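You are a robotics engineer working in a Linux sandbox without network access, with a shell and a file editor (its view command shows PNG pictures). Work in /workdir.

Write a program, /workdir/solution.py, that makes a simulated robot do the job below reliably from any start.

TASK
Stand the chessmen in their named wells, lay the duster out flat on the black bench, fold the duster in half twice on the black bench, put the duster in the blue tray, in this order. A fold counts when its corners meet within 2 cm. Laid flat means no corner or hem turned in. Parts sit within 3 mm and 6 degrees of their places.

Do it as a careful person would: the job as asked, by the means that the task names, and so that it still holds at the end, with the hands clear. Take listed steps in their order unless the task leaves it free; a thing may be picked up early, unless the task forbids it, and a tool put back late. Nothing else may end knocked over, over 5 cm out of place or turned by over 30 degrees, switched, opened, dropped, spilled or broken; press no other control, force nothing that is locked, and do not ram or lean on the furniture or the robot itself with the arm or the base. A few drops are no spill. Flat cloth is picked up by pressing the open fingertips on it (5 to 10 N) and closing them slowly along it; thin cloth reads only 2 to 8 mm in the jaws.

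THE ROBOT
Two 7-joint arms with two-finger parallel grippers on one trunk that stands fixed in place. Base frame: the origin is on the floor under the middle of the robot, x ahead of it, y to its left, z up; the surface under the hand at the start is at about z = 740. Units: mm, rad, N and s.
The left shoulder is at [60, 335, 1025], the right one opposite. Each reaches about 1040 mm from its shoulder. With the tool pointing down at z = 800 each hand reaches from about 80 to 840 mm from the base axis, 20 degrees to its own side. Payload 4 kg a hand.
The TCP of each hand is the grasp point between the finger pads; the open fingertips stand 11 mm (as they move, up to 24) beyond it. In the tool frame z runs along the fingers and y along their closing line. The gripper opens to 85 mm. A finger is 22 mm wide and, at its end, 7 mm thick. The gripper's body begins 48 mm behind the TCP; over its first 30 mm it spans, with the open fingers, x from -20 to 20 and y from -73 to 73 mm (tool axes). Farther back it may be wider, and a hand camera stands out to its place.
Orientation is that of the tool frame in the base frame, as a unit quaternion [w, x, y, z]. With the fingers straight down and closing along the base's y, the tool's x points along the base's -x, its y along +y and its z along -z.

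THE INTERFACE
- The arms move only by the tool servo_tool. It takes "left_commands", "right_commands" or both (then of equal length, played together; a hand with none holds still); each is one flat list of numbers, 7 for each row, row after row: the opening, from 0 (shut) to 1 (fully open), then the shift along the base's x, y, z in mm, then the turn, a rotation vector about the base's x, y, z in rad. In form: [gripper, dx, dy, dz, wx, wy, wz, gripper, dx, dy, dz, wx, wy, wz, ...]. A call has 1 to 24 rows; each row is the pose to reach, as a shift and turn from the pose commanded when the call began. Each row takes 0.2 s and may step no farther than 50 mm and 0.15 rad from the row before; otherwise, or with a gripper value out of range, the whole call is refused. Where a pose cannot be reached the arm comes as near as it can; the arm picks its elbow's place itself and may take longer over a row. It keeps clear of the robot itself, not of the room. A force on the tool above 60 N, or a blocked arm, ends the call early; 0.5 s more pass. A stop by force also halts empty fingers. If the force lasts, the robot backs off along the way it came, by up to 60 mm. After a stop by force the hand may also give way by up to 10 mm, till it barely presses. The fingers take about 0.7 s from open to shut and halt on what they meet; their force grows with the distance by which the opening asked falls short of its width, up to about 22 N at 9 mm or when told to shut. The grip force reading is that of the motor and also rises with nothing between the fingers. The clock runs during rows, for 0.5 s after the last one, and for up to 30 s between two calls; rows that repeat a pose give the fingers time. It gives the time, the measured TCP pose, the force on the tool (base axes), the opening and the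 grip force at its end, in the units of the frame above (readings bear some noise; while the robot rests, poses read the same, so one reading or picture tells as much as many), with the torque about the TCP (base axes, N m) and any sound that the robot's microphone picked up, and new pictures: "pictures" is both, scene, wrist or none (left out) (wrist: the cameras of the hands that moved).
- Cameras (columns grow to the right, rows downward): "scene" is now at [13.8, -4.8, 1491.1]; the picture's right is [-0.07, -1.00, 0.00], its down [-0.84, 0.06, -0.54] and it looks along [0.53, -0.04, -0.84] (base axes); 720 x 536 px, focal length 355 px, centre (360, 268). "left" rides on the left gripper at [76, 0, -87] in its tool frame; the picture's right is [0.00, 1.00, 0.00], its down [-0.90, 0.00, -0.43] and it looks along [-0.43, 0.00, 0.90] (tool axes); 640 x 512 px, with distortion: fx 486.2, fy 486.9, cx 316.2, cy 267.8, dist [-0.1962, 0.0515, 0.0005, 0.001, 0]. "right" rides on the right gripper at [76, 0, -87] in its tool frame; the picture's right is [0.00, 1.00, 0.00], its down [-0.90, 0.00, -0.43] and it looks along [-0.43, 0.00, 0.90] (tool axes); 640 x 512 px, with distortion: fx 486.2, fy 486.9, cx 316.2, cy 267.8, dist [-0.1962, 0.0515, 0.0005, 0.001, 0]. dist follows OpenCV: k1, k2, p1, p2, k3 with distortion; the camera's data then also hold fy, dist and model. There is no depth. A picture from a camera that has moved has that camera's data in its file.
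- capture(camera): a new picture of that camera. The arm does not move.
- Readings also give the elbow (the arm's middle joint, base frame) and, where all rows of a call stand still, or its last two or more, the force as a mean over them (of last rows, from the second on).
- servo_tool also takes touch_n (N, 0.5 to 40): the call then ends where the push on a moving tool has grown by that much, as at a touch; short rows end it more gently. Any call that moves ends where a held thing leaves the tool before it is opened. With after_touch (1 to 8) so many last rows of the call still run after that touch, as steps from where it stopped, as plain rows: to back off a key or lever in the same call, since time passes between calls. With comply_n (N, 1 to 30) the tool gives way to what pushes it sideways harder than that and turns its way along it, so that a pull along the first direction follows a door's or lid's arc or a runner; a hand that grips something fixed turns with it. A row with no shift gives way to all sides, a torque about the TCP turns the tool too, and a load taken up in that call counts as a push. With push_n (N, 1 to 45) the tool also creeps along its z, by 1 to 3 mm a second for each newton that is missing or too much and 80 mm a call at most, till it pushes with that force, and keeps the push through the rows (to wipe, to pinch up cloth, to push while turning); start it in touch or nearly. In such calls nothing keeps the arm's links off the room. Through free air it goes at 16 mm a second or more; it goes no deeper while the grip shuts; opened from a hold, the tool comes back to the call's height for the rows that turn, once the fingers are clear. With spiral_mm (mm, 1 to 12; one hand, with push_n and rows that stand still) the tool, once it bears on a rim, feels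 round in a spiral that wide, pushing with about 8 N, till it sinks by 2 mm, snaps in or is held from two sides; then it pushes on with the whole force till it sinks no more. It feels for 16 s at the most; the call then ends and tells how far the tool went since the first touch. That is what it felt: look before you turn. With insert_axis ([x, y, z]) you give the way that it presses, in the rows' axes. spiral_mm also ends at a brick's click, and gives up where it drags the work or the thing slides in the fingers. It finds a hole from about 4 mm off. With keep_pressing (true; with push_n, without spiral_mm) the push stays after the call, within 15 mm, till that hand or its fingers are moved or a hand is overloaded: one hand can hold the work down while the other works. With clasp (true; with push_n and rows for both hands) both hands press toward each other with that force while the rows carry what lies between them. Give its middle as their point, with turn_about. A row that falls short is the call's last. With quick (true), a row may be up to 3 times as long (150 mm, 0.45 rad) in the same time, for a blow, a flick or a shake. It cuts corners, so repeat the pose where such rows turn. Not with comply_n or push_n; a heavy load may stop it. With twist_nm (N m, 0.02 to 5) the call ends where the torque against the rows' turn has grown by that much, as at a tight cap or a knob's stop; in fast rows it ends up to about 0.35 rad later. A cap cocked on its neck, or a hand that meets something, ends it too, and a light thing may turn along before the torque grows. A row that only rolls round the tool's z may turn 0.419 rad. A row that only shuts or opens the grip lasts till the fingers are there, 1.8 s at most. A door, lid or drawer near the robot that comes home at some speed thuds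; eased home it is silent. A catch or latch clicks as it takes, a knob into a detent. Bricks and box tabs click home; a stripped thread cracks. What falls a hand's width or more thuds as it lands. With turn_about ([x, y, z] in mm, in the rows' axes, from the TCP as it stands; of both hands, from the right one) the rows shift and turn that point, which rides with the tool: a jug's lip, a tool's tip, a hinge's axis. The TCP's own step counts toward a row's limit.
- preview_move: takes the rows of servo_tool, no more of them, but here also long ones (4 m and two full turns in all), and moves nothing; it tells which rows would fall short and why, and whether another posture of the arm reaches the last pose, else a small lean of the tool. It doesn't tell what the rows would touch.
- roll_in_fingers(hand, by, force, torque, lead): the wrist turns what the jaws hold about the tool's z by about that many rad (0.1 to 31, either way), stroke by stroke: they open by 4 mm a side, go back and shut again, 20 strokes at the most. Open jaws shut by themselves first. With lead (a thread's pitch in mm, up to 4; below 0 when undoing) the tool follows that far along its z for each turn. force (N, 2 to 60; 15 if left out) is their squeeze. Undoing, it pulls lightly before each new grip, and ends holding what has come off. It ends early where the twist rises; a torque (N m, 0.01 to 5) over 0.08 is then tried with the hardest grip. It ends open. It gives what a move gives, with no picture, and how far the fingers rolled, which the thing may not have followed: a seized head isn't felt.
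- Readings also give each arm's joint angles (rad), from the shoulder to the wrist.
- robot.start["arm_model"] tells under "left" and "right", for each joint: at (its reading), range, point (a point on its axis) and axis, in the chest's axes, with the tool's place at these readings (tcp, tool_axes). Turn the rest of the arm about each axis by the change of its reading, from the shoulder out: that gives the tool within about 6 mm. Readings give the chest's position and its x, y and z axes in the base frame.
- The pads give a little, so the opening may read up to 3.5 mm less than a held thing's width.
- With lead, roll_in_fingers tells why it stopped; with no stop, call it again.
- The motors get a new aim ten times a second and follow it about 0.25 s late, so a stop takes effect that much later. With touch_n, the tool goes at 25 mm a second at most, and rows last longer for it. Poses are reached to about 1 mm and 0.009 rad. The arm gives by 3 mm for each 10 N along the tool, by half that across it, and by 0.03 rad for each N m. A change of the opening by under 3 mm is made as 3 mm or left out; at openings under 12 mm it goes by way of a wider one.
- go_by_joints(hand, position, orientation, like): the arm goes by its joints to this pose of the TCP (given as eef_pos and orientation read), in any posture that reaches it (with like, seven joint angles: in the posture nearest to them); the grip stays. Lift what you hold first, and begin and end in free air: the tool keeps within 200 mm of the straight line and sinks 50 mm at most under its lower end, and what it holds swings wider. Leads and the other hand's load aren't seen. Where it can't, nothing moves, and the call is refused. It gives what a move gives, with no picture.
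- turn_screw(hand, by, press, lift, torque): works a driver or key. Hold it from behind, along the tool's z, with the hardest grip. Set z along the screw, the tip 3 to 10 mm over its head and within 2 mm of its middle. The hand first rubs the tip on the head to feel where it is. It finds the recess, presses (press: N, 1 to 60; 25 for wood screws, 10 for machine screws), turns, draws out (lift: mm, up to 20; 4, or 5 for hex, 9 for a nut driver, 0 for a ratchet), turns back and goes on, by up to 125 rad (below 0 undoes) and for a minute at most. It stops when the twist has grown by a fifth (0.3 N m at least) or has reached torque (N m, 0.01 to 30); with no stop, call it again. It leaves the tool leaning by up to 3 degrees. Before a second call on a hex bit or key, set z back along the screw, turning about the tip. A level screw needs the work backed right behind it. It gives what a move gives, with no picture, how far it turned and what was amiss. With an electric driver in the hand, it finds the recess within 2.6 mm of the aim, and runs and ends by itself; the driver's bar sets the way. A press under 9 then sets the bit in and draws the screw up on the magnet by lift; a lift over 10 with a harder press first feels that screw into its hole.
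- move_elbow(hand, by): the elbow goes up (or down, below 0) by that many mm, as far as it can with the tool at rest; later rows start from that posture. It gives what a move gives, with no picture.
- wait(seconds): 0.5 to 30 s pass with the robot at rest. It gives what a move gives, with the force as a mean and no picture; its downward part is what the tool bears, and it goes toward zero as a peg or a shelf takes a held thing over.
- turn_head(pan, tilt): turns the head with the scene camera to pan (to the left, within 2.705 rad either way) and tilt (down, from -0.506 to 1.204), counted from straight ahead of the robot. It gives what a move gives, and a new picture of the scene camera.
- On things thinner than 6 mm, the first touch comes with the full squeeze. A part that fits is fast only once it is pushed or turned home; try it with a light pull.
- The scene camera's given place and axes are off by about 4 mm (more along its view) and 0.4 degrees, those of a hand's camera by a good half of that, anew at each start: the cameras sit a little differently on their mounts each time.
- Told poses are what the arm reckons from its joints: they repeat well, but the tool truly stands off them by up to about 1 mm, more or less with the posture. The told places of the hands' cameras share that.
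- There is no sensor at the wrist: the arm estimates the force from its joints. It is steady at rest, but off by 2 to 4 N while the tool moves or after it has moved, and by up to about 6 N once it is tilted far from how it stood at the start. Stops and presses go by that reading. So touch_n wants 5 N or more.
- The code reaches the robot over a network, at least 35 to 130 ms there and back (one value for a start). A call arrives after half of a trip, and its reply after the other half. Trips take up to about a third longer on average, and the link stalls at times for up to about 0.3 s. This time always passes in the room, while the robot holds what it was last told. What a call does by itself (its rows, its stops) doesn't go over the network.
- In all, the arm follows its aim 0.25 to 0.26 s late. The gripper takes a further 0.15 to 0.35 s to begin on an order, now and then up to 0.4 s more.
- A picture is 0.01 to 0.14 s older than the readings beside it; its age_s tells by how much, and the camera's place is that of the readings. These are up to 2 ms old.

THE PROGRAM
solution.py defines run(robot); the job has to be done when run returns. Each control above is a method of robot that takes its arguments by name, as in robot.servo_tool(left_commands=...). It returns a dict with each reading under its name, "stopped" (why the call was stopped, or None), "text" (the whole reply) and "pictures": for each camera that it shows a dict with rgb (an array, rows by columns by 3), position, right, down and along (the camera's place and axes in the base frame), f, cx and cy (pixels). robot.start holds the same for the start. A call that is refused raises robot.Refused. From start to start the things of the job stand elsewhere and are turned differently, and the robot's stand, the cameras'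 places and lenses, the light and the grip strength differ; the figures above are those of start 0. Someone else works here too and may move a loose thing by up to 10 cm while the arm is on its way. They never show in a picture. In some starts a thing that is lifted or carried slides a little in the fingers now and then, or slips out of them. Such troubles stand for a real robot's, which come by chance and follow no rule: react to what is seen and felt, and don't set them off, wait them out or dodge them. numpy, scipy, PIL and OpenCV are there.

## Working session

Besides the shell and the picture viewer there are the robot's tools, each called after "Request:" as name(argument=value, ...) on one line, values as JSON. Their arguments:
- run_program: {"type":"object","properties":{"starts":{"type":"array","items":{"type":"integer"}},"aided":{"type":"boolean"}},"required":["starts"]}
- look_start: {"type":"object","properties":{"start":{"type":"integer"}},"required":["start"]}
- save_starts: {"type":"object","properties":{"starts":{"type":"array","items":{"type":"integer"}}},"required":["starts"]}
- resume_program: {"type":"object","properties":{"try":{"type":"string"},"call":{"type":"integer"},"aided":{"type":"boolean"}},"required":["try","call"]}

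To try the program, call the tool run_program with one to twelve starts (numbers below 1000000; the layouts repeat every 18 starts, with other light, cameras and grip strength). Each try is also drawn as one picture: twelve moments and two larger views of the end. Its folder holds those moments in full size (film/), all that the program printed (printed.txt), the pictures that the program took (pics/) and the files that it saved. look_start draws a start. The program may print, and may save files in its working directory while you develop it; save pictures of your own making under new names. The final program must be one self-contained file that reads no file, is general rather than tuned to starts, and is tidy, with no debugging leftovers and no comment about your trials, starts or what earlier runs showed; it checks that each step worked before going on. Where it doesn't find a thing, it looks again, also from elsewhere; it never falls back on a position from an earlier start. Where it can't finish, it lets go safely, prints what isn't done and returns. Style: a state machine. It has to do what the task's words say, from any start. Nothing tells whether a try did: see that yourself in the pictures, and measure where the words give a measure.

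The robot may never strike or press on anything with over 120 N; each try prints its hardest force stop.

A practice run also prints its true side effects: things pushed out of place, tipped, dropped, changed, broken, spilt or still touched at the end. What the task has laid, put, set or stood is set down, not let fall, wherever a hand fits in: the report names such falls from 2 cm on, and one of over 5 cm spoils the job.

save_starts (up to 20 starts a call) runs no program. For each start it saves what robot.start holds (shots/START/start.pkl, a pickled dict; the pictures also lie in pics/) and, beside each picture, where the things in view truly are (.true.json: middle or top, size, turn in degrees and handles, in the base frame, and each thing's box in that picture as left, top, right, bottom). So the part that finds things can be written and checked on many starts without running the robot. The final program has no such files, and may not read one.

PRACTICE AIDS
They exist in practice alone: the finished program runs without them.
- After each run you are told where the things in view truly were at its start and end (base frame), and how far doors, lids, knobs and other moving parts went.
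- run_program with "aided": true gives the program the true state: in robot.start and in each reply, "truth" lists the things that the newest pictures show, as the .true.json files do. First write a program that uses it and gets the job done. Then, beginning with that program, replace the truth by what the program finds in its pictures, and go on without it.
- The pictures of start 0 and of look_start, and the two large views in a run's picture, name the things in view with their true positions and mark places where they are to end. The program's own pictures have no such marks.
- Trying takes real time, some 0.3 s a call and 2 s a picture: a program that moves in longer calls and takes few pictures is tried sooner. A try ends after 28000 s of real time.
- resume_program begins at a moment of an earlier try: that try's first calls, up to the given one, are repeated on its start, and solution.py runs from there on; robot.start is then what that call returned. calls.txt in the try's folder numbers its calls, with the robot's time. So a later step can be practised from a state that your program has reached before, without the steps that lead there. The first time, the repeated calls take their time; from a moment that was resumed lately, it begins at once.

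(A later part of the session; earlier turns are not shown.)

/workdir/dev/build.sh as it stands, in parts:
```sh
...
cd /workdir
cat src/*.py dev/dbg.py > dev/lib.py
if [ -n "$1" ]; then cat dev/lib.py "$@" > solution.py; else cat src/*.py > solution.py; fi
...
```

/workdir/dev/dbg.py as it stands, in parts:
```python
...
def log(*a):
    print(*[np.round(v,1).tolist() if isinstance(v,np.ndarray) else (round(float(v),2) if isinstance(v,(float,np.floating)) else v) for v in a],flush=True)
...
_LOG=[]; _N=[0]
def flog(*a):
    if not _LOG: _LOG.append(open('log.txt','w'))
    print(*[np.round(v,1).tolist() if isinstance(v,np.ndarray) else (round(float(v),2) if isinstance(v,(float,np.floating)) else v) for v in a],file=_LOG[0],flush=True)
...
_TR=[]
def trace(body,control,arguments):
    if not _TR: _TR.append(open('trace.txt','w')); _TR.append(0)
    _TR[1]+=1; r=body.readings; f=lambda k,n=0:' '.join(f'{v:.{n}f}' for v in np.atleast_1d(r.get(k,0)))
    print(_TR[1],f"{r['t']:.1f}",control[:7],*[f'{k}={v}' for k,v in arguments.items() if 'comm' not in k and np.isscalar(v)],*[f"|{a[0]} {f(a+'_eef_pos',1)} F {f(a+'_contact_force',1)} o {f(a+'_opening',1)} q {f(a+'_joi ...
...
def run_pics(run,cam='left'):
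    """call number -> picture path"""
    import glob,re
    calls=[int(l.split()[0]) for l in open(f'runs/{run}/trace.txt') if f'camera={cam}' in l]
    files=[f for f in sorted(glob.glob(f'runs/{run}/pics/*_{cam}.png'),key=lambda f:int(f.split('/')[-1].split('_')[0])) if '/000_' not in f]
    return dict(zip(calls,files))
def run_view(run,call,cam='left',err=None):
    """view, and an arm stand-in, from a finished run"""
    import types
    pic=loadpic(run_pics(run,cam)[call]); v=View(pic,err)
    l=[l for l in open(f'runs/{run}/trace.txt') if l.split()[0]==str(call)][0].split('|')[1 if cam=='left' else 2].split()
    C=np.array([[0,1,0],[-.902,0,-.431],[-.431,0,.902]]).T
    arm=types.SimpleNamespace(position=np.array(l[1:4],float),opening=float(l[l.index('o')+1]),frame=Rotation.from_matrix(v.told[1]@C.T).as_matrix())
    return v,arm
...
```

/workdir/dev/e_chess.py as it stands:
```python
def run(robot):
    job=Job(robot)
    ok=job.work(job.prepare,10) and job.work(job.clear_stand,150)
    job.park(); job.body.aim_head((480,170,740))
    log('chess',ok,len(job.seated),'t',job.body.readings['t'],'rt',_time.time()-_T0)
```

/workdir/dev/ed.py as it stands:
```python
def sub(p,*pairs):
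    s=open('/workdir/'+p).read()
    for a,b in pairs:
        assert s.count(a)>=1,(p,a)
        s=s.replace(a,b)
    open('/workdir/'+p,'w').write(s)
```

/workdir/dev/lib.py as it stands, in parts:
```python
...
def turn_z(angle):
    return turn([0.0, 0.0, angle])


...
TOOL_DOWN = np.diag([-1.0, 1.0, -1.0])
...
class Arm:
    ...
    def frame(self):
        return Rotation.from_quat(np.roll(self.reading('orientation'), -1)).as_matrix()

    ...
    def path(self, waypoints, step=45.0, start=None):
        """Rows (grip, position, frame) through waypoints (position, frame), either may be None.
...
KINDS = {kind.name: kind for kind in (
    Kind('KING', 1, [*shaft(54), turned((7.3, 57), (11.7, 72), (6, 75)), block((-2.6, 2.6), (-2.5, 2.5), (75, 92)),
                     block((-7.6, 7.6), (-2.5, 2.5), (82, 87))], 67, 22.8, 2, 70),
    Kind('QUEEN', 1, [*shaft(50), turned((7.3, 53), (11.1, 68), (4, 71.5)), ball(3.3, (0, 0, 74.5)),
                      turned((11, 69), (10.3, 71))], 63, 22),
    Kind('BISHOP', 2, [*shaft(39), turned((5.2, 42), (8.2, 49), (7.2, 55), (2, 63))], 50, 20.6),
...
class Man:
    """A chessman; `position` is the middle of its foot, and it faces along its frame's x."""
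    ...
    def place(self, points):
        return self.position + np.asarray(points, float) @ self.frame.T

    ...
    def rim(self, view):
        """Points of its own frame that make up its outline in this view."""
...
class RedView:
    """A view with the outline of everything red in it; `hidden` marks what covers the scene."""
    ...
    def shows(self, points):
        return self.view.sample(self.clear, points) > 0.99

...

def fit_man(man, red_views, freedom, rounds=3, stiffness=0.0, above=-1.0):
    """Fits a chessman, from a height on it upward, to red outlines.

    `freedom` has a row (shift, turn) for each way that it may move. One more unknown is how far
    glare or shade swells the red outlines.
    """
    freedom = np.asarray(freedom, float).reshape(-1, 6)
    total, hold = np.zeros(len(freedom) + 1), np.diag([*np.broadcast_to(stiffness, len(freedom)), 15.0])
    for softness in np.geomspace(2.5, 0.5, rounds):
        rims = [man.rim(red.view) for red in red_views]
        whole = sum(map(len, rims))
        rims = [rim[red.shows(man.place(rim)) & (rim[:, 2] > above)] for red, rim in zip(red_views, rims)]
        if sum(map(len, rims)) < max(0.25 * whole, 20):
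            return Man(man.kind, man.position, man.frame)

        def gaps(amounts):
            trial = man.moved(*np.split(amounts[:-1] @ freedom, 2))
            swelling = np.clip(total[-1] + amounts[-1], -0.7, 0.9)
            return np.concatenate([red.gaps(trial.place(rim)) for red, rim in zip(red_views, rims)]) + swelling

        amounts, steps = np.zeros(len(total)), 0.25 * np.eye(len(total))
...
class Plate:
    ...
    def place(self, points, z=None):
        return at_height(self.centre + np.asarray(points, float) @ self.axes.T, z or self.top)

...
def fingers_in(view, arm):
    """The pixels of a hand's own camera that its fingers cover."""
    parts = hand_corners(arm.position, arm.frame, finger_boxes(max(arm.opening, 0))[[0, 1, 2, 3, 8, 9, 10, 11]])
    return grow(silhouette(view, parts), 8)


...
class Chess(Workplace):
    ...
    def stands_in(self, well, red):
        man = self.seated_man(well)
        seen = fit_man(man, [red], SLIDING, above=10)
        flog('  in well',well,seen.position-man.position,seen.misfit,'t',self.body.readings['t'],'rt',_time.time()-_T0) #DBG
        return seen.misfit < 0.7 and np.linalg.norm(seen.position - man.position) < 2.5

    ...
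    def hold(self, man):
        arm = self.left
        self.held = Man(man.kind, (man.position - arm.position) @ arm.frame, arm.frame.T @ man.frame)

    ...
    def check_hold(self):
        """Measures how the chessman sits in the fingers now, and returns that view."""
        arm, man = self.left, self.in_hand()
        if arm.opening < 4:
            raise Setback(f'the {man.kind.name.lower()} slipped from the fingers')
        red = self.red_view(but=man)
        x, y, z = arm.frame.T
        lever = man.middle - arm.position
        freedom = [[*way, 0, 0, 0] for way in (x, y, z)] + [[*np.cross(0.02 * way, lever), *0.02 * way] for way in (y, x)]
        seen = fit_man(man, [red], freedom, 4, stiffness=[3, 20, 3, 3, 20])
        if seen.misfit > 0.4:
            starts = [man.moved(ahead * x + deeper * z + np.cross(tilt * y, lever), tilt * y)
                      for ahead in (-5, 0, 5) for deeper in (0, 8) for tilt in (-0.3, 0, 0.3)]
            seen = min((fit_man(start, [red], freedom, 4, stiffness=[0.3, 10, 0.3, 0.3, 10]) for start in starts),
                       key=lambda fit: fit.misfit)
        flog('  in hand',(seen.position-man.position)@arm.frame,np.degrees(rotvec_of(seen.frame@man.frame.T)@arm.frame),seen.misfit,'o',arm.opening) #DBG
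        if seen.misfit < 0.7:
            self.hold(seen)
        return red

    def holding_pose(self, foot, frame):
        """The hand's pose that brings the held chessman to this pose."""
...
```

```bash
cd /workdir && cat > /tmp/p.py <<'E'
import sys; sys.path.insert(0,'dev')
from ed import sub
sub('src/e_chess.py',
("def fit_man(man, red_views, freedom, rounds=3, stiffness=0.0, above=-1.0):\n    \"\"\"Fits a chessman, from a height on it upward, to red outlines.",
 "def fit_man(man, red_views, freedom, rounds=3, stiffness=0.0, heights=(-1.0, 100.0)):\n    \"\"\"Fits a chessman, between two heights on it, to red outlines."),
("""        rims = [man.rim(red.view) for red in red_views]
        whole = sum(map(len, rims))
        rims = [rim[red.shows(man.place(rim)) & (rim[:, 2] > above)] for red, rim in zip(red_views, rims)]
""","""        rims = [rim[(heights[0] < rim[:, 2]) & (rim[:, 2] < heights[1])] for rim in (man.rim(red.view) for red in red_views)]
        whole = sum(map(len, rims))
        rims = [rim[red.shows(man.place(rim))] for red, rim in zip(red_views, rims)]
"""))
s=open('src/k_chessjob.py').read()
a=s.index("        x, y, z = arm.frame.T\n        lever = man.middle"); b=s.index("        return red\n\n    def holding_pose")
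s=s[:a]+'''        ways = np.column_stack([arm.frame.T, np.zeros((3, 3))])
        seen = fit_man(man, [red], ways[:2], 4, heights=(-1, 20))
        hold_log(self,man,seen,fit_man(seen, [red], ways, 4, heights=(-1, 20))) #DBG
        if seen.misfit < 0.7:
            self.hold(seen)
'''+s[b:]
s=s.replace("SLIDING, above=10)","SLIDING, heights=(10, 100))")
open('src/k_chessjob.py','w').write(s)
open('dev/dbg.py','a').write('''def hold_log(job,man,seen,deep):
    arm=job.left; T=[t for t in job.body.readings.get('truth') or [] if t['name']=='red '+man.kind.name.lower()]
    t=min(T,key=lambda t:np.linalg.norm(t['centre']-man.middle)) if T else None
    flog('  in hand',_TR[1],man.kind.name,(seen.position-man.position)@arm.frame,seen.misfit,seen.swelling,'deep',(deep.position-man.position)@arm.frame,deep.misfit,'o',arm.opening,'TRUE',*(((t['centre']-arm.position)@arm.frame,(t['centre']-seen.middle)@arm.frame,t['tilt']) if t else ()))
''')
E
python3 /tmp/p.py && dev/build.sh dev/e_chess.py && python3 dev/lint.py dev/lib.py; cat > dev/t.py <<'E'
import sys; sys.path.insert(0,'dev')
import lib
from lib import *
lib._LOG.append(sys.stdout)
err5=np.array([1.0,1.4,-3.8,0,0,0])
run='046_start5'; P=run_pics(run); ims=[]
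T=[l.split() for l in open(f'runs/{run}/trace.txt')]
held=[k for k in P if k<135 and 15<float(T[k-1][T[k-1].index('o')+1])<24]; print(held)
names=['KING']*4+['QUEEN']*3+['BISHOP']*6
for k,name in zip(held,names):
    v,arm=run_view(run,k,err=err5); red=RedView(v,fingers_in(v,arm)); kind=KINDS[name]
    x,y,z=arm.frame.T
    man=Man(kind,arm.position+(kind.grip_height+4.3)*z,arm.frame@TOOL_DOWN@turn_z(np.radians(-225)))
    ways = np.column_stack([arm.frame.T, np.zeros((3, 3))])
    seen = fit_man(man, [red], ways[:2], 4, heights=(-1, 20)); deep=fit_man(seen, [red], ways, 4, heights=(-1, 20))
    log(k,name,(seen.position-man.position)@arm.frame,seen.misfit,seen.swelling,'|',(deep.position-man.position)@arm.frame,deep.misfit,deep.swelling)
E
python3 dev/t.py
```

```text
undefined []
attrs ['Refused', 'SimpleNamespace', 'format_exc', 'fun', 'time']
unused ['brief', 'truth', 'crop', 'load_scan', 'run_view', 'overlay', 'sees']
[68, 70, 72, 74, 89, 91, 93, 108, 110, 112, 127, 129, 131]
68 KING [0.5, -0.1, 0.0] 0.06 0.1 | [1.2, -0.1, -1.4] 0.06 0.01
70 KING [-0.3, 0.1, -0.0] 0.07 0.01 | [-0.2, 0.1, -0.2] 0.07 -0.0
72 KING [-0.2, -0.1, 0.0] 0.05 -0.0 | [-0.2, -0.1, 0.0] 0.05 -0.0
74 KING [0.4, -0.0, -0.0] 0.06 0.01 | [0.5, -0.0, -0.1] 0.06 -0.0
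89 QUEEN [0.1, -0.1, 0.0] 0.08 0.1 | [1.0, -0.1, -1.9] 0.07 -0.01
91 QUEEN [0.4, 0.2, 0.0] 0.16 -0.01 | [-0.0, 0.2, 1.0] 0.2 0.03
93 QUEEN [0.3, -0.0, 0.0] 0.2 -0.04 | [0.1, -0.0, 0.3] 0.2 -0.02
108 BISHOP [0.4, -0.5, -0.0] 0.05 -0.05 | [-0.3, -0.5, 1.5] 0.04 -0.0
110 BISHOP [0.5, 0.2, 0.0] 0.07 -0.01 | [0.4, 0.2, 0.1] 0.07 -0.01
112 BISHOP [0.8, 0.0, -0.0] 0.07 -0.01 | [0.8, 0.0, 0.1] 0.07 -0.01
127 BISHOP [0.5, -0.3, 0.0] 0.06 -0.01 | [0.4, -0.3, 0.3] 0.06 0.0
129 BISHOP [1.0, 0.0, 0.0] 0.15 -0.14 | [-0.9, 0.1, 4.2] 0.14 -0.02
131 BISHOP [0.7, 0.3, 0.0] 0.13 -0.15 | [-1.3, 0.3, 4.4] 0.12 -0.02
```

Request:
run_program(starts=[1,3,5,8,11,12,13,16,17,18,25,27], aided=true)

```text
start 1: the program crashed; ended at 106 s after 67 calls; force stops 0; side effects: none; picture: runs/047_start1/film.png
truly, at the start (base frame, mm): cream show stand middle [482.0, 428.0, 752.0], turned 83.0 degrees; red bishop middle [292.0, 301.0, 771.0], turned -70.0 degrees; red queen middle [327.0, 248.0, 779.0], turned 150.0 degrees; red king middle [288.0, 354.0, 786.0], turned 15.0 degrees; red bishop middle [328.0, 465.0, 771.0], turned -138.0 degrees; red rook middle [274.0, 466.0, 766.0], turned -160.0 degrees; red knight middle [235.0, 94.0, 769.0], turned -56.0 degrees; red knight middle [518.0, 254.0, 769.0], turned 76.0 degrees; red rook middle [632.0, 320.0, 766.0], turned 74.0 degrees; duster middle [472.0, 161.0, 765.0], its own corners [[542.0, 131.0, 753.0], [495.0, 74.0, 741.0], [407.0, 148.0, 741.0], [489.0, 262.0, 747.0]], 23% lying open; black bench top [610.0, 80.0, 740.0], turned -90.0 degrees; tray top [440.0, -280.0, 744.0], turned -90.0 degrees; blue tray middle [440.0, -280.0, 751.0], turned -90.0 degrees; leaflet middle [797.0, 399.0, 873.0],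 turned -81.0 degrees
truly, at the end (base frame, mm): cream show stand middle [482.0, 428.0, 752.0], turned 83.0 degrees; red bishop middle [292.0, 301.0, 771.0], turned -70.0 degrees; red queen middle [327.0, 248.0, 779.0], turned 150.0 degrees; red king middle [288.0, 354.0, 786.0], turned 15.0 degrees; red bishop middle [328.0, 465.0, 771.0], turned -138.0 degrees; red rook middle [274.0, 466.0, 766.0], turned -160.0 degrees; red knight middle [235.0, 94.0, 769.0], turned -56.0 degrees; red knight middle [518.0, 254.0, 769.0], turned 76.0 degrees; red rook middle [632.0, 320.0, 766.0], turned 74.0 degrees; duster middle [472.0, 161.0, 765.0], its own corners [[542.0, 131.0, 753.0], [495.0, 74.0, 741.0], [407.0, 148.0, 741.0], [489.0, 262.0, 747.0]], 23% lying open; black bench top [610.0, 80.0, 740.0], turned -90.0 degrees; tray top [440.0, -280.0, 744.0], turned -90.0 degrees; blue tray middle [440.0, -280.0, 751.0], turned -90.0 degrees
Setback in identify: the left hand did not arrive: out of reach.
Setback in clear_stand: the left hand did not arrive: out of reach.
Setback in clear_stand: the left hand did not arrive: out of reach.
Setback in clear_stand: the left hand did not arrive: out of reach.
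Setback in clear_stand: the left hand did not arrive: out of reach.
Setback in clear_stand: the left hand did not arrive: out of reach.
Setback in clear_stand: the left hand did not arrive: out of reach.
Setback in clear_stand: the left hand did not arrive: out of reach.
Traceback (most recent call last):
  File "solution.py", line 2749, in run
    job.park(); job.body.aim_head((480,170,740))
    ~~~~~~~~^^
  File "solution.py", line 1318, in park
    self.travel(arm, place, tool_frame(arm.side * np.pi / 2))
    ~~~~~~~~~~~^^^^^^^^^^^^^^^^^^^^^^^^^^^^^^^^^^^^^^^^^^^^^^
  File "solution.py", line 1310, in travel
    return arm.move(*ends, *across, *([(goal, frame)] if last[2] > goal[2] + 1 else []), step=step)
           ~~~~~~~~^^^^^^^^^^^^^^^^^^^^^^^^^^^^^^^^^^^^^^^^^^^^^^^^^^^^^^^^^^^^^^^^^^^^^^^^^^^^^^^^
  File "solution.py", line 207, in move
    self.body.play({self: self.path(waypoints, step)})
    ~~~~~~~~~~~~~~^^^^^^^^^^^^^^^^^^^^^^^^^^^^^^^^^^^^
  File "solution.py", line 265, in play
    raise Setback(f'the {arm.name} hand did not arrive: {why}')
<run_path>.Setback: the left hand did not arrive: out of reach

start 3: the program ran to its end; ended at 317 s after 229 calls; force stops 0; side effects: none; picture: runs/047_start3/film.png
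truly, at the start (base frame, mm): cream show stand middle [526.0, 182.0, 752.0], turned 116.0 degrees; red bishop middle [283.0, 411.0, 771.0], turned -146.0 degrees; red queen middle [254.0, 169.0, 779.0], turned 90.0 degrees; red king middle [259.0, 304.0, 786.0], turned -106.0 degrees; red bishop middle [434.0, 387.0, 771.0], turned 100.0 degrees; red rook middle [515.0, 352.0, 766.0], turned -65.0 degrees; red knight middle [367.0, 273.0, 769.0], turned 167.0 degrees; red knight middle [385.0, 162.0, 769.0], turned 168.0 degrees; red rook middle [312.0, 143.0, 766.0], turned -15.0 degrees; duster middle [504.0, 5.0, 761.0], its own corners [[557.0, -25.0, 746.0], [511.0, -87.0, 741.0], [451.0, -9.0, 741.0], [544.0, 90.0, 766.0]], 20% lying open; black bench top [610.0, -20.0, 740.0], turned -90.0 degrees; tray top [440.0, -380.0, 744.0], turned -90.0 degrees; leaflet middle [800.0, 242.0, 873.0], turned -97.0 degrees; blue tray middle [440.0, -380.0, 751.0], turned -90.0 degrees
truly, at the end (base frame, mm): cream show stand middle [526.0, 182.0, 752.0], turned 116.0 degrees; red bishop middle [461.0, 233.0, 787.0], turned -150.0 degrees; red queen middle [505.0, 144.0, 795.0], turned 86.0 degrees; red king middle [483.0, 188.0, 802.0], turned -67.0 degrees; red bishop middle [526.0, 99.0, 787.0], turned 96.0 degrees; red rook middle [577.0, 124.0, 782.0], turned -64.0 degrees; red knight middle [555.0, 170.0, 785.0], turned 116.0 degrees; red knight middle [533.0, 215.0, 785.0], turned 116.0 degrees; red rook middle [512.0, 258.0, 782.0], turned 26.0 degrees; duster middle [414.0, -90.0, 756.0], its own corners [[439.0, -109.0, 747.0], [447.0, -174.0, 765.0], [371.0, -85.0, 741.0], [526.0, -55.0, 742.0]], 24% lying open; black bench top [610.0, -20.0, 740.0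], turned -90.0 degrees; tray top [440.0, -380.0, 744.0], turned -90.0 degrees; blue tray middle [440.0, -380.0, 751.0], turned -90.0 degrees
chess True 8 t 316.8 rt 561.16

start 5: the program ran to its end; ended at 877 s after 516 calls; force stops 0; side effects: none; picture: runs/047_start5/film.png
truly, at the start (base frame, mm): cream show stand middle [583.0, 339.0, 752.0], turned 147.0 degrees; red bishop middle [361.0, 284.0, 771.0], turned 24.0 degrees; red queen middle [422.0, 173.0, 779.0], turned -86.0 degrees; red king middle [338.0, 146.0, 786.0], turned 42.0 degrees; red bishop middle [381.0, 434.0, 771.0], turned 147.0 degrees; red rook middle [358.0, 227.0, 766.0], turned 179.0 degrees; red knight middle [590.0, 150.0, 769.0], turned 57.0 degrees; red knight middle [511.0, 178.0, 769.0], turned 179.0 degrees; red rook middle [309.0, 203.0, 766.0], turned -95.0 degrees; duster middle [538.0, 21.0, 757.0], its own corners [[605.0, -20.0, 750.0], [531.0, -88.0, 741.0], [475.0, 25.0, 741.0], [574.0, 108.0, 741.0]], 22% lying open; black bench top [660.0, -20.0, 740.0], turned -90.0 degrees; tray top [490.0, -380.0, 744.0], turned -90.0 degrees; blue tray middle [490.0, -380.0, 751.0], turned -90.0 degrees
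truly, at the end (base frame, mm): cream show stand middle [583.0, 339.0, 752.0], turned 147.0 degrees; red bishop middle [501.0, 349.0, 787.0], turned 21.0 degrees; red queen middle [585.0, 296.0, 795.0], turned -90.0 degrees; red king middle [543.0, 324.0, 802.0], turned -46.0 degrees; red bishop middle [626.0, 268.0, 787.0], turned 143.0 degrees; red rook middle [657.0, 315.0, 782.0], turned 148.0 degrees; red knight middle [572.0, 370.0, 785.0], turned 147.0 degrees; red knight middle [614.0, 343.0, 785.0], turned 147.0 degrees; red rook middle [531.0, 397.0, 782.0], turned -129.0 degrees; duster middle [449.0, -14.0, 754.0], its own corners [[532.0, -70.0, 755.0], [361.0, -73.0, 743.0], [452.0, -111.0, 741.0], [485.0, -7.0, 741.0]], 29% lying open; black bench top [660.0, -20.0, 740.0], turned -90.0 degrees; tray top [490.0, -380.0, 744.0], turned -90.0 degrees; blue tray middle [490.0, -380.0, 751.0], turned -90.0 degrees
Setback in take: the king faces another way.
Setback in take: the king faces another way.
Setback in identify: not all the chessmen are found.
Setback in inspect: the stand could not be measured.
Setback in inspect: the stand could not be measured.
Setback in inspect: the stand could not be measured.
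Setback in inspect: the stand could not be measured.
Setback in inspect: the stand could not be measured.
Setback in inspect: the stand could not be measured.
Setback in inspect: the stand could not be measured.
Setback in inspect: the stand could not be measured.
Setback in inspect: the stand could not be measured.
Setback in inspect: the stand could not be measured.
Setback in inspect: the stand could not be measured.
Setback in inspect: the stand could not be measured.
Setback in inspect: the stand could not be measured.
Setback in inspect: the stand could not be measured.
Setback in inspect: the stand could not be measured.
Setback in inspect: the stand could not be measured.
Setback in inspect: the stand could not be measured.
Setback in inspect: the stand could not be measured.
Setback in inspect: the stand could not be measured.
chess False 7 t 876.6 rt 1330.35

start 8: the program ran to its end; ended at 344 s after 232 calls; force stops 0; side effects: none; picture: runs/047_start8/film.png
truly, at the start (base frame, mm): cream show stand middle [599.0, 198.0, 752.0], turned -81.0 degrees; red bishop middle [391.0, 152.0, 771.0], turned -45.0 degrees; red queen middle [434.0, 259.0, 779.0], turned 155.0 degrees; red king middle [576.0, 386.0, 786.0], turned -28.0 degrees; red bishop middle [486.0, 199.0, 771.0], turned 180.0 degrees; red rook middle [346.0, 59.0, 766.0], turned -90.0 degrees; red knight middle [425.0, 537.0, 769.0], turned -39.0 degrees; red knight middle [359.0, 333.0, 769.0], turned 166.0 degrees; red rook middle [402.0, 410.0, 766.0], turned 26.0 degrees; duster middle [653.0, 36.0, 763.0], its own corners [[681.0, 6.0, 744.0], [651.0, -48.0, 741.0], [597.0, 9.0, 741.0], [680.0, 145.0, 760.0]], 18% lying open; black bench top [710.0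, -20.0, 740.0], turned -90.0 degrees; tray top [540.0, -380.0, 744.0], turned -90.0 degrees; blue tray middle [540.0, -380.0, 751.0], turned -90.0 degrees
truly, at the end (base frame, mm): cream show stand middle [599.0, 198.0, 752.0], turned -81.0 degrees; red bishop middle [646.0, 129.0, 787.0], turned -51.0 degrees; red queen middle [631.0, 229.0, 795.0], turned 149.0 degrees; red king middle [638.0, 178.0, 802.0], turned -84.0 degrees; red bishop middle [623.0, 278.0, 787.0], turned 174.0 degrees; red rook middle [568.0, 269.0, 782.0], turned -81.0 degrees; red knight middle [575.0, 218.0, 785.0], turned -81.0 degrees; red knight middle [583.0, 169.0, 785.0], turned -81.0 degrees; red rook middle [591.0, 120.0, 782.0], turned 10.0 degrees; duster middle [458.0, -109.0, 758.0], its own corners [[550.0, -147.0, 743.0], [464.0, -160.0, 742.0], [389.0, -119.0, 741.0], [480.0, -70.0, 771.0]], 26% lying open; black bench top [710.0, -20.0, 740.0], turned -90.0 degrees; tray top [540.0, -380.0, 744.0], turned -90.0 degrees; blue tray middle [540.0, -380.0, 751.0], turned -90.0 degrees
chess True 8 t 343.6 rt 588.62

start 11: the program ran to its end; ended at 296 s after 211 calls; force stops 0; side effects: none; picture: runs/047_start11/film.png
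truly, at the start (base frame, mm): cream show stand middle [668.0, 242.0, 752.0], turned -113.0 degrees; red bishop middle [418.0, 338.0, 771.0], turned -161.0 degrees; red queen middle [342.0, 102.0, 779.0], turned 44.0 degrees; red king middle [643.0, 499.0, 786.0], turned -56.0 degrees; red bishop middle [665.0, 435.0, 771.0], turned -117.0 degrees; red rook middle [425.0, 197.0, 766.0], turned -108.0 degrees; red knight middle [530.0, 220.0, 769.0], turned 26.0 degrees; red knight middle [371.0, 249.0, 769.0], turned 125.0 degrees; red rook middle [454.0, 275.0, 766.0], turned -80.0 degrees; duster middle [560.0, 65.0, 760.0], its own corners [[628.0, 61.0, 747.0], [612.0, -29.0, 741.0], [475.0, 43.0, 741.0], [548.0, 146.0, 773.0]], 25% lying open; black bench top [710.0, 30.0, 740.0], turned -90.0 degrees; tray top [540.0, -330.0, 744.0], turned -90.0 degrees; blue tray middle [540.0, -330.0, 751.0], turned -90.0 degrees
truly, at the end (base frame, mm): cream show stand middle [668.0, 242.0, 752.0], turned -113.0 degrees; red bishop middle [673.0, 159.0, 787.0], turned -154.0 degrees; red queen middle [711.0, 252.0, 795.0], turned 50.0 degrees; red king middle [692.0, 206.0, 802.0], turned -111.0 degrees; red bishop middle [731.0, 298.0, 787.0], turned -110.0 degrees; red rook middle [622.0, 181.0, 782.0], turned -114.0 degrees; red knight middle [640.0, 226.0, 785.0], turned -113.0 degrees; red knight middle [659.0, 272.0, 785.0], turned -113.0 degrees; red rook middle [679.0, 320.0, 782.0], turned -113.0 degrees; duster middle [560.0, 65.0, 760.0], its own corners [[628.0, 61.0, 747.0], [612.0, -29.0, 741.0], [475.0, 43.0, 741.0], [548.0, 146.0, 773.0]], 25% lying open; black bench top [710.0, 30.0, 740.0], turned -90.0 degrees; tray top [540.0, -330.0, 744.0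], turned -90.0 degrees; blue tray middle [540.0, -330.0, 751.0], turned -90.0 degrees
Setback in identify: the left hand did not arrive: out of reach.
chess True 8 t 296.4 rt 427.86

start 12: the program ran to its end; ended at 465 s after 302 calls; force stops 0; side effects: none; picture: runs/047_start12/film.png
truly, at the start (base frame, mm): cream show stand middle [579.0, 94.0, 752.0], turned -93.0 degrees; red bishop middle [474.0, 187.0, 771.0], turned 140.0 degrees; red queen middle [228.0, 49.0, 779.0], turned -117.0 degrees; red king middle [453.0, 397.0, 786.0], turned 126.0 degrees; red bishop middle [343.0, 261.0, 771.0], turned 80.0 degrees; red rook middle [374.0, 327.0, 766.0], turned -65.0 degrees; red knight middle [344.0, 208.0, 769.0], turned -31.0 degrees; red knight middle [529.0, 311.0, 769.0], turned 59.0 degrees; red rook middle [307.0, 127.0, 766.0], turned -114.0 degrees; duster middle [454.0, -61.0, 758.0], its own corners [[496.0, -96.0, 745.0], [467.0, -171.0, 741.0], [392.0, -89.0, 741.0], [484.0, 34.0, 756.0]], 25% lying open; black bench top [610.0, -70.0, 740.0], turned -90.0 degrees; tray top [440.0, -430.0, 744.0], turned -90.0 degrees; leaflet middle [810.0, 145.0, 873.0], turned -106.0 degrees; blue tray middle [440.0, -430.0, 751.0], turned -90.0 degrees
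truly, at the end (base frame, mm): cream show stand middle [579.0, 94.0, 752.0], turned -93.0 degrees; red bishop middle [620.0, 167.0, 787.0], turned 136.0 degrees; red queen middle [616.0, 117.0, 795.0], turned -120.0 degrees; red king middle [614.0, 67.0, 802.0], turned 85.0 degrees; red bishop middle [611.0, 17.0, 787.0], turned 77.0 degrees; red rook middle [564.0, 170.0, 782.0], turned -94.0 degrees; red knight middle [334.0, 220.0, 750.0], turned -135.0 degrees; red knight middle [561.0, 119.0, 785.0], turned -94.0 degrees; red rook middle [555.0, 21.0, 782.0], turned -93.0 degrees; duster middle [454.0, -61.0, 758.0], its own corners [[496.0, -96.0, 745.0], [467.0, -171.0, 741.0], [392.0, -89.0, 741.0], [484.0, 34.0, 756.0]], 25% lying open; black bench top [610.0, -70.0, 740.0], turned -90.0 degrees; tray top [440.0, -430.0, 744.0], turned -90.0 degrees; blue tray middle [440.0, -430.0, 751.0], turned -90.0 degrees
Setback in carry: the left hand did not arrive: stopped in row 4 (left hand): the held thing left the tool; the commanded pose is now the measured one.
Setback in choose: no chessman that is still wanted can be taken.
Setback in choose: no chessman that is still wanted can be taken.
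Setback in choose: no chessman that is still wanted can be taken.
Setback in choose: no chessman that is still wanted can be taken.
Setback in choose: no chessman that is still wanted can be taken.
Setback in choose: no chessman that is still wanted can be taken.
Setback in choose: no chessman that is still wanted can be taken.
Setback in choose: no chessman that is still wanted can be taken.
chess False 7 t 464.5 rt 613.95

start 13: the program ran to its end; ended at 405 s after 285 calls; force stops 0; side effects: none; picture: runs/047_start13/film.png
truly, at the start (base frame, mm): cream show stand middle [572.0, 228.0, 752.0], turned 57.0 degrees; red bishop middle [320.0, 226.0, 771.0], turned -64.0 degrees; red queen middle [406.0, 294.0, 779.0], turned 115.0 degrees; red king middle [475.0, 495.0, 786.0], turned -113.0 degrees; red bishop middle [355.0, 356.0, 771.0], turned -10.0 degrees; red rook middle [350.0, 404.0, 766.0], turned 174.0 degrees; red knight middle [328.0, 545.0, 769.0], turned -161.0 degrees; red knight middle [347.0, 292.0, 769.0], turned 105.0 degrees; red rook middle [386.0, 226.0, 766.0], turned 137.0 degrees; duster middle [521.0, 106.0, 767.0], its own corners [[562.0, 75.0, 741.0], [521.0, 3.0, 741.0], [476.0, 95.0, 741.0], [539.0, 209.0, 765.0]], 21% lying open; black bench top [660.0, 30.0, 740.0], turned -90.0 degrees; tray top [490.0, -330.0, 744.0], turned -90.0 degrees
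truly, at the end (base frame, mm): cream show stand middle [572.0, 228.0, 752.0], turned 57.0 degrees; red bishop middle [583.0, 311.0, 787.0], turned -67.0 degrees; red queen middle [529.0, 226.0, 795.0], turned 112.0 degrees; red king middle [556.0, 268.0, 802.0], turned -124.0 degrees; red bishop middle [501.0, 185.0, 787.0], turned -13.0 degrees; red rook middle [548.0, 155.0, 782.0], turned 148.0 degrees; red knight middle [604.0, 239.0, 785.0], turned 57.0 degrees; red knight middle [576.0, 197.0, 785.0], turned 56.0 degrees; red rook middle [630.0, 279.0, 782.0], turned 147.0 degrees; duster middle [451.0, -45.0, 755.0], its own corners [[436.0, -49.0, 761.0], [360.0, -97.0, 741.0], [450.0, -28.0, 741.0], [540.0, -34.0, 742.0]], 25% lying open; black bench top [660.0, 30.0, 740.0], turned -90.0 degrees; tray top [490.0, -330.0, 744.0], turned -90.0 degrees; blue tray middle [490.0, -330.0, 751.0], turned -90.0 degrees
Setback in seat: the knight does not go into its well.
chess True 8 t 405.4 rt 689.84

start 16: the program ran to its end; ended at 273 s after 200 calls; force stops 0; side effects: none; picture: runs/047_start16/film.png
truly, at the start (base frame, mm): cream show stand middle [608.0, 242.0, 752.0], turned 124.0 degrees; red bishop middle [357.0, 328.0, 771.0], turned -140.0 degrees; red queen middle [377.0, 242.0, 779.0], turned -114.0 degrees; red king middle [299.0, -64.0, 786.0], turned -150.0 degrees; red bishop middle [367.0, 188.0, 771.0], turned -12.0 degrees; red rook middle [368.0, 80.0, 766.0], turned 11.0 degrees; red knight middle [309.0, 247.0, 769.0], turned 61.0 degrees; red knight middle [308.0, 95.0, 769.0], turned 0.0 degrees; red rook middle [432.0, 104.0, 766.0], turned -16.0 degrees; duster middle [566.0, -40.0, 763.0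], its own corners [[620.0, -45.0, 756.0], [543.0, -130.0, 741.0], [520.0, 4.0, 792.0], [596.0, 53.0, 741.0]], 19% lying open; black bench top [660.0, -120.0, 740.0], turned -90.0 degrees; tray top [490.0, -480.0, 744.0], turned -90.0 degrees; blue tray middle [490.0, -480.0, 751.0], turned -90.0 degrees
truly, at the end (base frame, mm): cream show stand middle [608.0, 242.0, 752.0], turned 124.0 degrees; red bishop middle [620.0, 160.0, 787.0], turned -137.0 degrees; red queen middle [592.0, 201.0, 795.0], turned -111.0 degrees; red king middle [564.0, 243.0, 802.0], turned 125.0 degrees; red bishop middle [536.0, 284.0, 787.0], turned -9.0 degrees; red rook middle [583.0, 316.0, 782.0], turned 35.0 degrees; red knight middle [637.0, 233.0, 785.0], turned 124.0 degrees; red knight middle [610.0, 275.0, 785.0], turned 123.0 degrees; red rook middle [666.0, 191.0, 782.0], turned -52.0 degrees; duster middle [566.0, -40.0, 763.0], its own corners [[620.0, -45.0, 756.0], [543.0, -130.0, 741.0], [520.0, 4.0, 792.0], [596.0, 53.0, 741.0]], 19% lying open; black bench top [660.0, -120.0, 740.0], turned -90.0 degrees; tray top [490.0, -480.0, 744.0], turned -90.0 degrees; blue tray middle [490.0, -480.0, 751.0], turned -90.0 degrees
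chess True 8 t 272.8 rt 387.34

start 17: the program ran to its end; ended at 1801 s after 807 calls; force stops 0; side effects: none; picture: runs/047_start17/film.png
truly, at the start (base frame, mm): cream show stand middle [558.0, 264.0, 752.0], turned 64.0 degrees; red bishop middle [245.0, 50.0, 771.0], turned -20.0 degrees; red queen middle [409.0, 178.0, 779.0], turned 27.0 degrees; red king middle [257.0, 345.0, 786.0], turned -88.0 degrees; red bishop middle [251.0, 146.0, 771.0], turned -18.0 degrees; red rook middle [396.0, 340.0, 766.0], turned 89.0 degrees; red knight middle [416.0, 510.0, 769.0], turned -160.0 degrees; red knight middle [316.0, 186.0, 769.0], turned -77.0 degrees; red rook middle [331.0, 261.0, 766.0], turned -5.0 degrees; duster middle [528.0, -4.0, 758.0], its own corners [[571.0, -22.0, 751.0], [547.0, -86.0, 741.0], [485.0, -35.0, 743.0], [552.0, 101.0, 741.0]], 23% lying open; black bench top [610.0, -20.0, 740.0], turned -90.0 degrees; tray top [440.0, -380.0, 744.0], turned -90.0 degrees; leaflet middle [788.0, 285.0, 873.0], turned -90.0 degrees; blue tray middle [440.0, -380.0, 751.0], turned -90.0 degrees
truly, at the end (base frame, mm): cream show stand middle [558.0, 264.0, 752.0], turned 64.0 degrees; red bishop middle [494.0, 213.0, 787.0], turned -15.0 degrees; red queen middle [515.0, 258.0, 795.0], turned 32.0 degrees; red king middle [536.0, 302.0, 802.0], turned -119.0 degrees; red bishop middle [558.0, 348.0, 787.0], turned -14.0 degrees; red rook middle [544.0, 188.0, 782.0], turned 153.0 degrees; red knight middle [587.0, 280.0, 785.0], turned 65.0 degrees; red knight middle [565.0, 233.0, 785.0], turned -116.0 degrees; red rook middle [608.0, 324.0, 782.0], turned -26.0 degrees; duster middle [429.0, -56.0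, 752.0], its own corners [[473.0, -36.0, 748.0], [496.0, -118.0, 760.0], [337.0, -84.0, 741.0], [485.0, -76.0, 741.0]], 23% lying open; black bench top [610.0, -20.0, 740.0], turned -90.0 degrees; tray top [440.0, -380.0, 744.0], turned -90.0 degrees; blue tray middle [440.0, -380.0, 751.0], turned -90.0 degrees
Setback in release: the knight is not seen to stand in its well.
Setback in take: the knight is not where it was.
Setback in identify: not all the chessmen are found.
Setback in identify: not all the chessmen are found.
Setback in choose: no chessman that is still wanted can be taken.
Setback in inspect: the stand could not be measured.
Setback in inspect: the stand could not be measured.
Setback in choose: no chessman that is still wanted can be taken.
Setback in identify: not all the chessmen are found.
Setback in identify: not all the chessmen are found.
Setback in inspect: the stand could not be measured.
Setback in choose: no chessman that is still wanted can be taken.
Setback in identify: not all the chessmen are found.
Setback in identify: not all the chessmen are found.
Setback in identify: not all the chessmen are found.
Setback in inspect: the stand could not be measured.
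Setback in identify: not all the chessmen are found.
Setback in identify: not all the chessmen are found.
Setback in identify: not all the chessmen are found.
Setback in choose: no chessman that is still wanted can be taken.
Setback in choose: no chessman that is still wanted can be taken.
Setback in choose: no chessman that is still wanted can be taken.
Setback in choose: no chessman that is still wanted can be taken.
Setback in choose: no chessman that is still wanted can be taken.
chess False 7 t 1800.5 rt 2316.03

start 18: the program ran to its end; ended at 1066 s after 740 calls; force stops 0; side effects: none; picture: runs/047_start18/film.png
truly, at the start (base frame, mm): cream show stand middle [578.0, 133.0, 752.0], turned -101.0 degrees; red bishop middle [254.0, 95.0, 771.0], turned 151.0 degrees; red queen middle [478.0, 412.0, 779.0], turned -168.0 degrees; red king middle [399.0, 151.0, 786.0], turned -99.0 degrees; red bishop middle [278.0, 225.0, 771.0], turned 125.0 degrees; red rook middle [261.0, 289.0, 766.0], turned 33.0 degrees; red knight middle [399.0, 244.0, 769.0], turned 15.0 degrees; red knight middle [331.0, 353.0, 769.0], turned 3.0 degrees; red rook middle [292.0, 162.0, 766.0], turned -24.0 degrees; duster middle [494.0, -67.0, 764.0], its own corners [[536.0, -87.0, 740.0], [518.0, -163.0, 741.0], [410.0, -84.0, 743.0], [529.0, 5.0, 741.0]], 20% lying open; black bench top [610.0, -70.0, 740.0], turned -90.0 degrees; tray top [440.0, -430.0, 744.0], turned -90.0 degrees; leaflet middle [821.0, 143.0, 873.0], turned -97.0 degrees; blue tray middle [440.0, -430.0, 751.0], turned -90.0 degrees
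truly, at the end (base frame, mm): cream show stand middle [578.0, 133.0, 752.0], turned -101.0 degrees; red bishop middle [629.0, 199.0, 787.0], turned 154.0 degrees; red queen middle [619.0, 150.0, 795.0], turned -164.0 degrees; red king middle [608.0, 101.0, 802.0], turned -101.0 degrees; red bishop middle [599.0, 52.0, 787.0], turned 129.0 degrees; red rook middle [544.0, 63.0, 782.0], turned -11.0 degrees; red knight middle [554.0, 111.0, 785.0], turned -101.0 degrees; red knight middle [564.0, 160.0, 785.0], turned -101.0 degrees; red rook middle [574.0, 211.0, 782.0], turned -10.0 degrees; duster middle [416.0, -132.0, 753.0], its own corners [[397.0, -186.0, 741.0], [520.0, -157.0, 754.0], [393.0, -171.0, 741.0], [481.0, -77.0, 742.0]], 22% lying open; black bench top [610.0, -70.0, 740.0], turned -90.0 degrees; tray top [440.0, -430.0, 744.0], turned -90.0 degrees; blue tray middle [440.0, -430.0, 751.0], turned -90.0 degrees
Setback in seat: the knight does not go into its well.
Setback in carry: the left hand did not arrive: stopped in row 4 (left hand): the held thing left the tool; the commanded pose is now the measured one.
Setback in seat: the knight slipped from the fingers.
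Setback in take: the knight is not where it was.
Setback in take: the knight slipped from the fingers.
Setback in take: the knight is not where it was.
chess True 8 t 1066.4 rt 1431.8

start 25: the program ran to its end; ended at 1783 s after 853 calls; force stops 0; side effects: none; picture: runs/047_start25/film.png
truly, at the start (base frame, mm): cream show stand middle [552.0, 364.0, 752.0], turned -156.0 degrees; red bishop middle [311.0, 402.0, 771.0], turned 77.0 degrees; red queen middle [526.0, 179.0, 779.0], turned 151.0 degrees; red king middle [375.0, 319.0, 786.0], turned 57.0 degrees; red bishop middle [324.0, 131.0, 771.0], turned 97.0 degrees; red rook middle [376.0, 421.0, 766.0], turned 127.0 degrees; red knight middle [421.0, 92.0, 769.0], turned 98.0 degrees; red knight middle [590.0, 197.0, 769.0], turned 94.0 degrees; red rook middle [385.0, 155.0, 766.0], turned 93.0 degrees; duster middle [537.0, -66.0, 763.0], its own corners [[577.0, -82.0, 747.0], [545.0, -154.0, 741.0], [491.0, -85.0, 741.0], [558.0, 34.0, 741.0]], 19% lying open; black bench top [660.0, -70.0, 740.0], turned -90.0 degrees; tray top [490.0, -430.0, 744.0], turned -90.0 degrees; leaflet middle [839.0, 207.0, 873.0], turned -76.0 degrees
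truly, at the end (base frame, mm): cream show stand middle [552.0, 364.0, 752.0], turned -156.0 degrees; red bishop middle [635.0, 363.0, 787.0], turned 71.0 degrees; red queen middle [589.0, 341.0, 795.0], turned 146.0 degrees; red king middle [544.0, 320.0, 802.0], turned 24.0 degrees; red bishop middle [499.0, 300.0, 787.0], turned 91.0 degrees; red rook middle [475.0, 351.0, 782.0], turned 115.0 degrees; red knight middle [521.0, 371.0, 785.0], turned -155.0 degrees; red knight middle [568.0, 393.0, 785.0], turned 24.0 degrees; red rook middle [613.0, 413.0, 782.0], turned 116.0 degrees; duster middle [421.0, -45.0, 756.0], its own corners [[516.0, -112.0, 760.0], [511.0, 10.0, 748.0], [449.0, -30.0, 741.0], [395.0, -70.0, 783.0]], 25% lying open; black bench top [660.0, -70.0, 740.0], turned -90.0 degrees; tray top [490.0, -430.0, 744.0], turned -90.0 degrees; blue tray middle [490.0, -430.0, 751.0], turned -90.0 degrees
Setback in release: the knight is not seen to stand in its well.
Setback in choose: no chessman that is still wanted can be taken.
Setback in identify: not all the chessmen are found.
Setback in identify: not all the chessmen are found.
Setback in choose: no chessman that is still wanted can be taken.
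Setback in identify: not all the chessmen are found.
Setback in identify: not all the chessmen are found.
Setback in identify: not all the chessmen are found.
Setback in choose: no chessman that is still wanted can be taken.
Setback in identify: not all the chessmen are found.
Setback in identify: not all the chessmen are found.
Setback in identify: not all the chessmen are found.
Setback in choose: no chessman that is still wanted can be taken.
Setback in identify: not all the chessmen are found.
Setback in identify: not all the chessmen are found.
Setback in identify: not all the chessmen are found.
Setback in choose: no chessman that is still wanted can be taken.
Setback in choose: no chessman that is still wanted can be taken.
Setback in choose: no chessman that is still wanted can be taken.
Setback in choose: no chessman that is still wanted can be taken.
Setback in choose: no chessman that is still wanted can be taken.
chess False 7 t 1783.3 rt 2199.82

start 27: the program ran to its end; ended at 274 s after 206 calls; force stops 0; side effects: none; picture: runs/047_start27/film.png
truly, at the start (base frame, mm): cream show stand middle [606.0, 384.0, 752.0], turned 102.0 degrees; red bishop middle [561.0, 210.0, 771.0], turned 140.0 degrees; red queen middle [504.0, 190.0, 779.0], turned -166.0 degrees; red king middle [443.0, 491.0, 786.0], turned -154.0 degrees; red bishop middle [480.0, 419.0, 771.0], turned -158.0 degrees; red rook middle [338.0, 318.0, 766.0], turned 92.0 degrees; red knight middle [382.0, 205.0, 769.0], turned 85.0 degrees; red knight middle [294.0, 192.0, 769.0], turned 20.0 degrees; red rook middle [323.0, 542.0, 766.0], turned 6.0 degrees; duster middle [589.0, 49.0, 760.0], its own corners [[657.0, 11.0, 741.0], [589.0, -54.0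, 741.0], [529.0, 66.0, 741.0], [620.0, 142.0, 741.0]], 22% lying open; black bench top [660.0, 30.0, 740.0], turned -90.0 degrees; tray top [490.0, -330.0, 744.0], turned -90.0 degrees
truly, at the end (base frame, mm): cream show stand middle [606.0, 384.0, 752.0], turned 102.0 degrees; red bishop middle [555.0, 450.0, 787.0], turned 137.0 degrees; red queen middle [576.0, 352.0, 795.0], turned -169.0 degrees; red king middle [566.0, 400.0, 802.0], turned -72.0 degrees; red bishop middle [586.0, 303.0, 787.0], turned -161.0 degrees; red rook middle [610.0, 462.0, 782.0], turned 101.0 degrees; red knight middle [631.0, 364.0, 785.0], turned 102.0 degrees; red knight middle [620.0, 413.0, 785.0], turned 102.0 degrees; red rook middle [642.0, 314.0, 782.0], turned 13.0 degrees; duster middle [589.0, 49.0, 760.0], its own corners [[657.0, 11.0, 741.0], [589.0, -54.0, 741.0], [529.0, 66.0, 741.0], [620.0, 142.0, 741.0]], 22% lying open; black bench top [660.0, 30.0, 740.0], turned -90.0 degrees; tray top [490.0, -330.0, 744.0], turned -90.0 degrees; blue tray middle [490.0, -330.0, 751.0], turned -90.0 degrees
chess True 8 t 273.6 rt 386.42
```

```bash
cd /workdir && cat > dev/slides.py <<'E'
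import re,sys,glob,numpy as np,json
for f in sorted(glob.glob(f'runs/{sys.argv[1]}_start*/log.txt')):
    prev=None; n=0; out=[]
    for l in open(f):
        if l.startswith('  gripped'): prev=None; n+=1
        if l.startswith('STATE'): st=l.split()[1]
        if l.startswith('  in hand'):
            a=[np.array(json.loads(x)) for x in re.findall(r'\[[^\]]*\]',l)]
            w=l.split(); tilt=float(w[-1]) if len(a)>3 else -1
            if len(a)>3 and (prev is not None and np.linalg.norm(a[2]-prev)>2 or np.linalg.norm(a[3])>2.2 and prev is None or tilt>2) or np.linalg.norm(a[0])>1.5:
                out.append(f'   {st} '+l.strip()[8:].replace(', ',',')+(f' d{np.round(a[2]-prev,0)}' if prev is not None and len(a)>3 else ''))
            if len(a)>3: prev=a[2]
    print(f[5:-8],n,'grips'); print('\n'.join(out[:int(sys.argv[2])]))
E
python3 dev/slides.py 047 7 | cut -c1-190
```

```text
047_start1 0 grips

047_start11 8 grips

047_start12 8 grips

047_start13 9 grips
   carry 161 KNIGHT [1.8,0.7,-0.0] 0.06 -0.03 deep [1.6,0.7,0.4] 0.06 o 12.8 TRUE [-0.7,0.1,36.3] [-2.3,-1.0,2.8] 1 d[-0. -0.  3.]
   carry 236 KNIGHT [-0.8,1.7,0.0] 0.09 0.11 deep [0.2,1.7,-2.2] 0.08 o 12.8 TRUE [-0.4,0.5,32.0] [-0.4,-0.5,-0.5] 0 d[-1.  1. -1.]
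047_start16 8 grips
   carry 149 KNIGHT [1.2,-1.0,-0.0] 0.05 0.06 deep [1.6,-1.0,-1.0] 0.05 o 13.3 TRUE [2.9,0.2,33.6] [0.3,0.7,0.8] 1 d[-0. -1.  1.]
047_start17 8 grips

047_start18 30 grips
   carry 181 KNIGHT [0.7,-0.8,0.0] 0.07 -0.03 deep [0.5,-0.8,0.4] 0.07 o 12.7 TRUE [0.4,-0.6,36.3] [-0.3,-0.3,3.4] 2 d[-0. -1.  4.]
   take 296 KNIGHT [0.0,0.0,0.0] inf 0.0 deep [0.0,0.0,0.0] inf o 25.6 TRUE [-12.7,0.6,28.9] [-2.1,0.6,2.0] 99
   put_aside 298 KNIGHT [0.0,0.0,0.0] inf 0.0 deep [0.0,0.0,0.0] inf o 25.6 TRUE [-12.5,0.7,29.2] [-1.9,0.6,2.2] 99 d[0. 0. 0.]
   take 312 KNIGHT [0.0,0.0,0.0] inf 0.0 deep [0.0,0.0,0.0] inf o 25.6 TRUE [-11.7,0.9,28.7] [-0.7,1.0,1.3] 99
   put_aside 314 KNIGHT [0.0,0.0,0.0] inf 0.0 deep [0.0,0.0,0.0] inf o 25.6 TRUE [-12.7,0.5,29.1] [-1.7,0.6,1.7] 99 d[-1. -0.  0.]
   take 328 KNIGHT [0.0,0.0,0.0] inf 0.0 deep [0.0,0.0,0.0] inf o 25.6 TRUE [-11.4,0.7,29.3] [-0.8,0.8,1.7] 98
   put_aside 330 KNIGHT [-0.7,-1.5,-0.0] 0.04 -0.0 deep [-1.0,-1.5,0.2] 0.04 o 25.6 TRUE [-11.9,0.6,29.6] [-0.6,2.2,2.0] 98 d[-0. -0.  0.]
047_start25 8 grips

047_start27 8 grips
   carry 155 KNIGHT [1.5,-0.8,-0.0] 0.06 0.09 deep [2.3,-0.8,-1.7] 0.05 o 12.7 TRUE [2.5,-0.8,33.3] [0.2,0.2,0.3] 0 d[ 0. -1.  0.]
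047_start3 8 grips

047_start5 8 grips

047_start8 8 grips
   take 177 KNIGHT [-0.1,1.0,-0.0] 0.08 -0.01 deep [-0.1,1.0,0.2] 0.08 o 12.9 TRUE [-3.8,-0.2,32.5] [-3.4,-1.2,0.0] 0
   carry 179 KNIGHT [-0.2,-0.9,0.0] 0.05 -0.0 deep [-0.2,-0.9,-0.0] 0.05 o 12.9 TRUE [-0.2,-0.3,33.2] [0.5,-0.5,0.7] 0 d[ 4. -0.  1.]
   take 197 ROOK [0.4,0.4,-0.0] 0.07 0.02 deep [0.7,0.4,-0.6] 0.07 o 22.9 TRUE [-3.0,0.5,30.9] [-2.5,-0.0,0.6] 0
```

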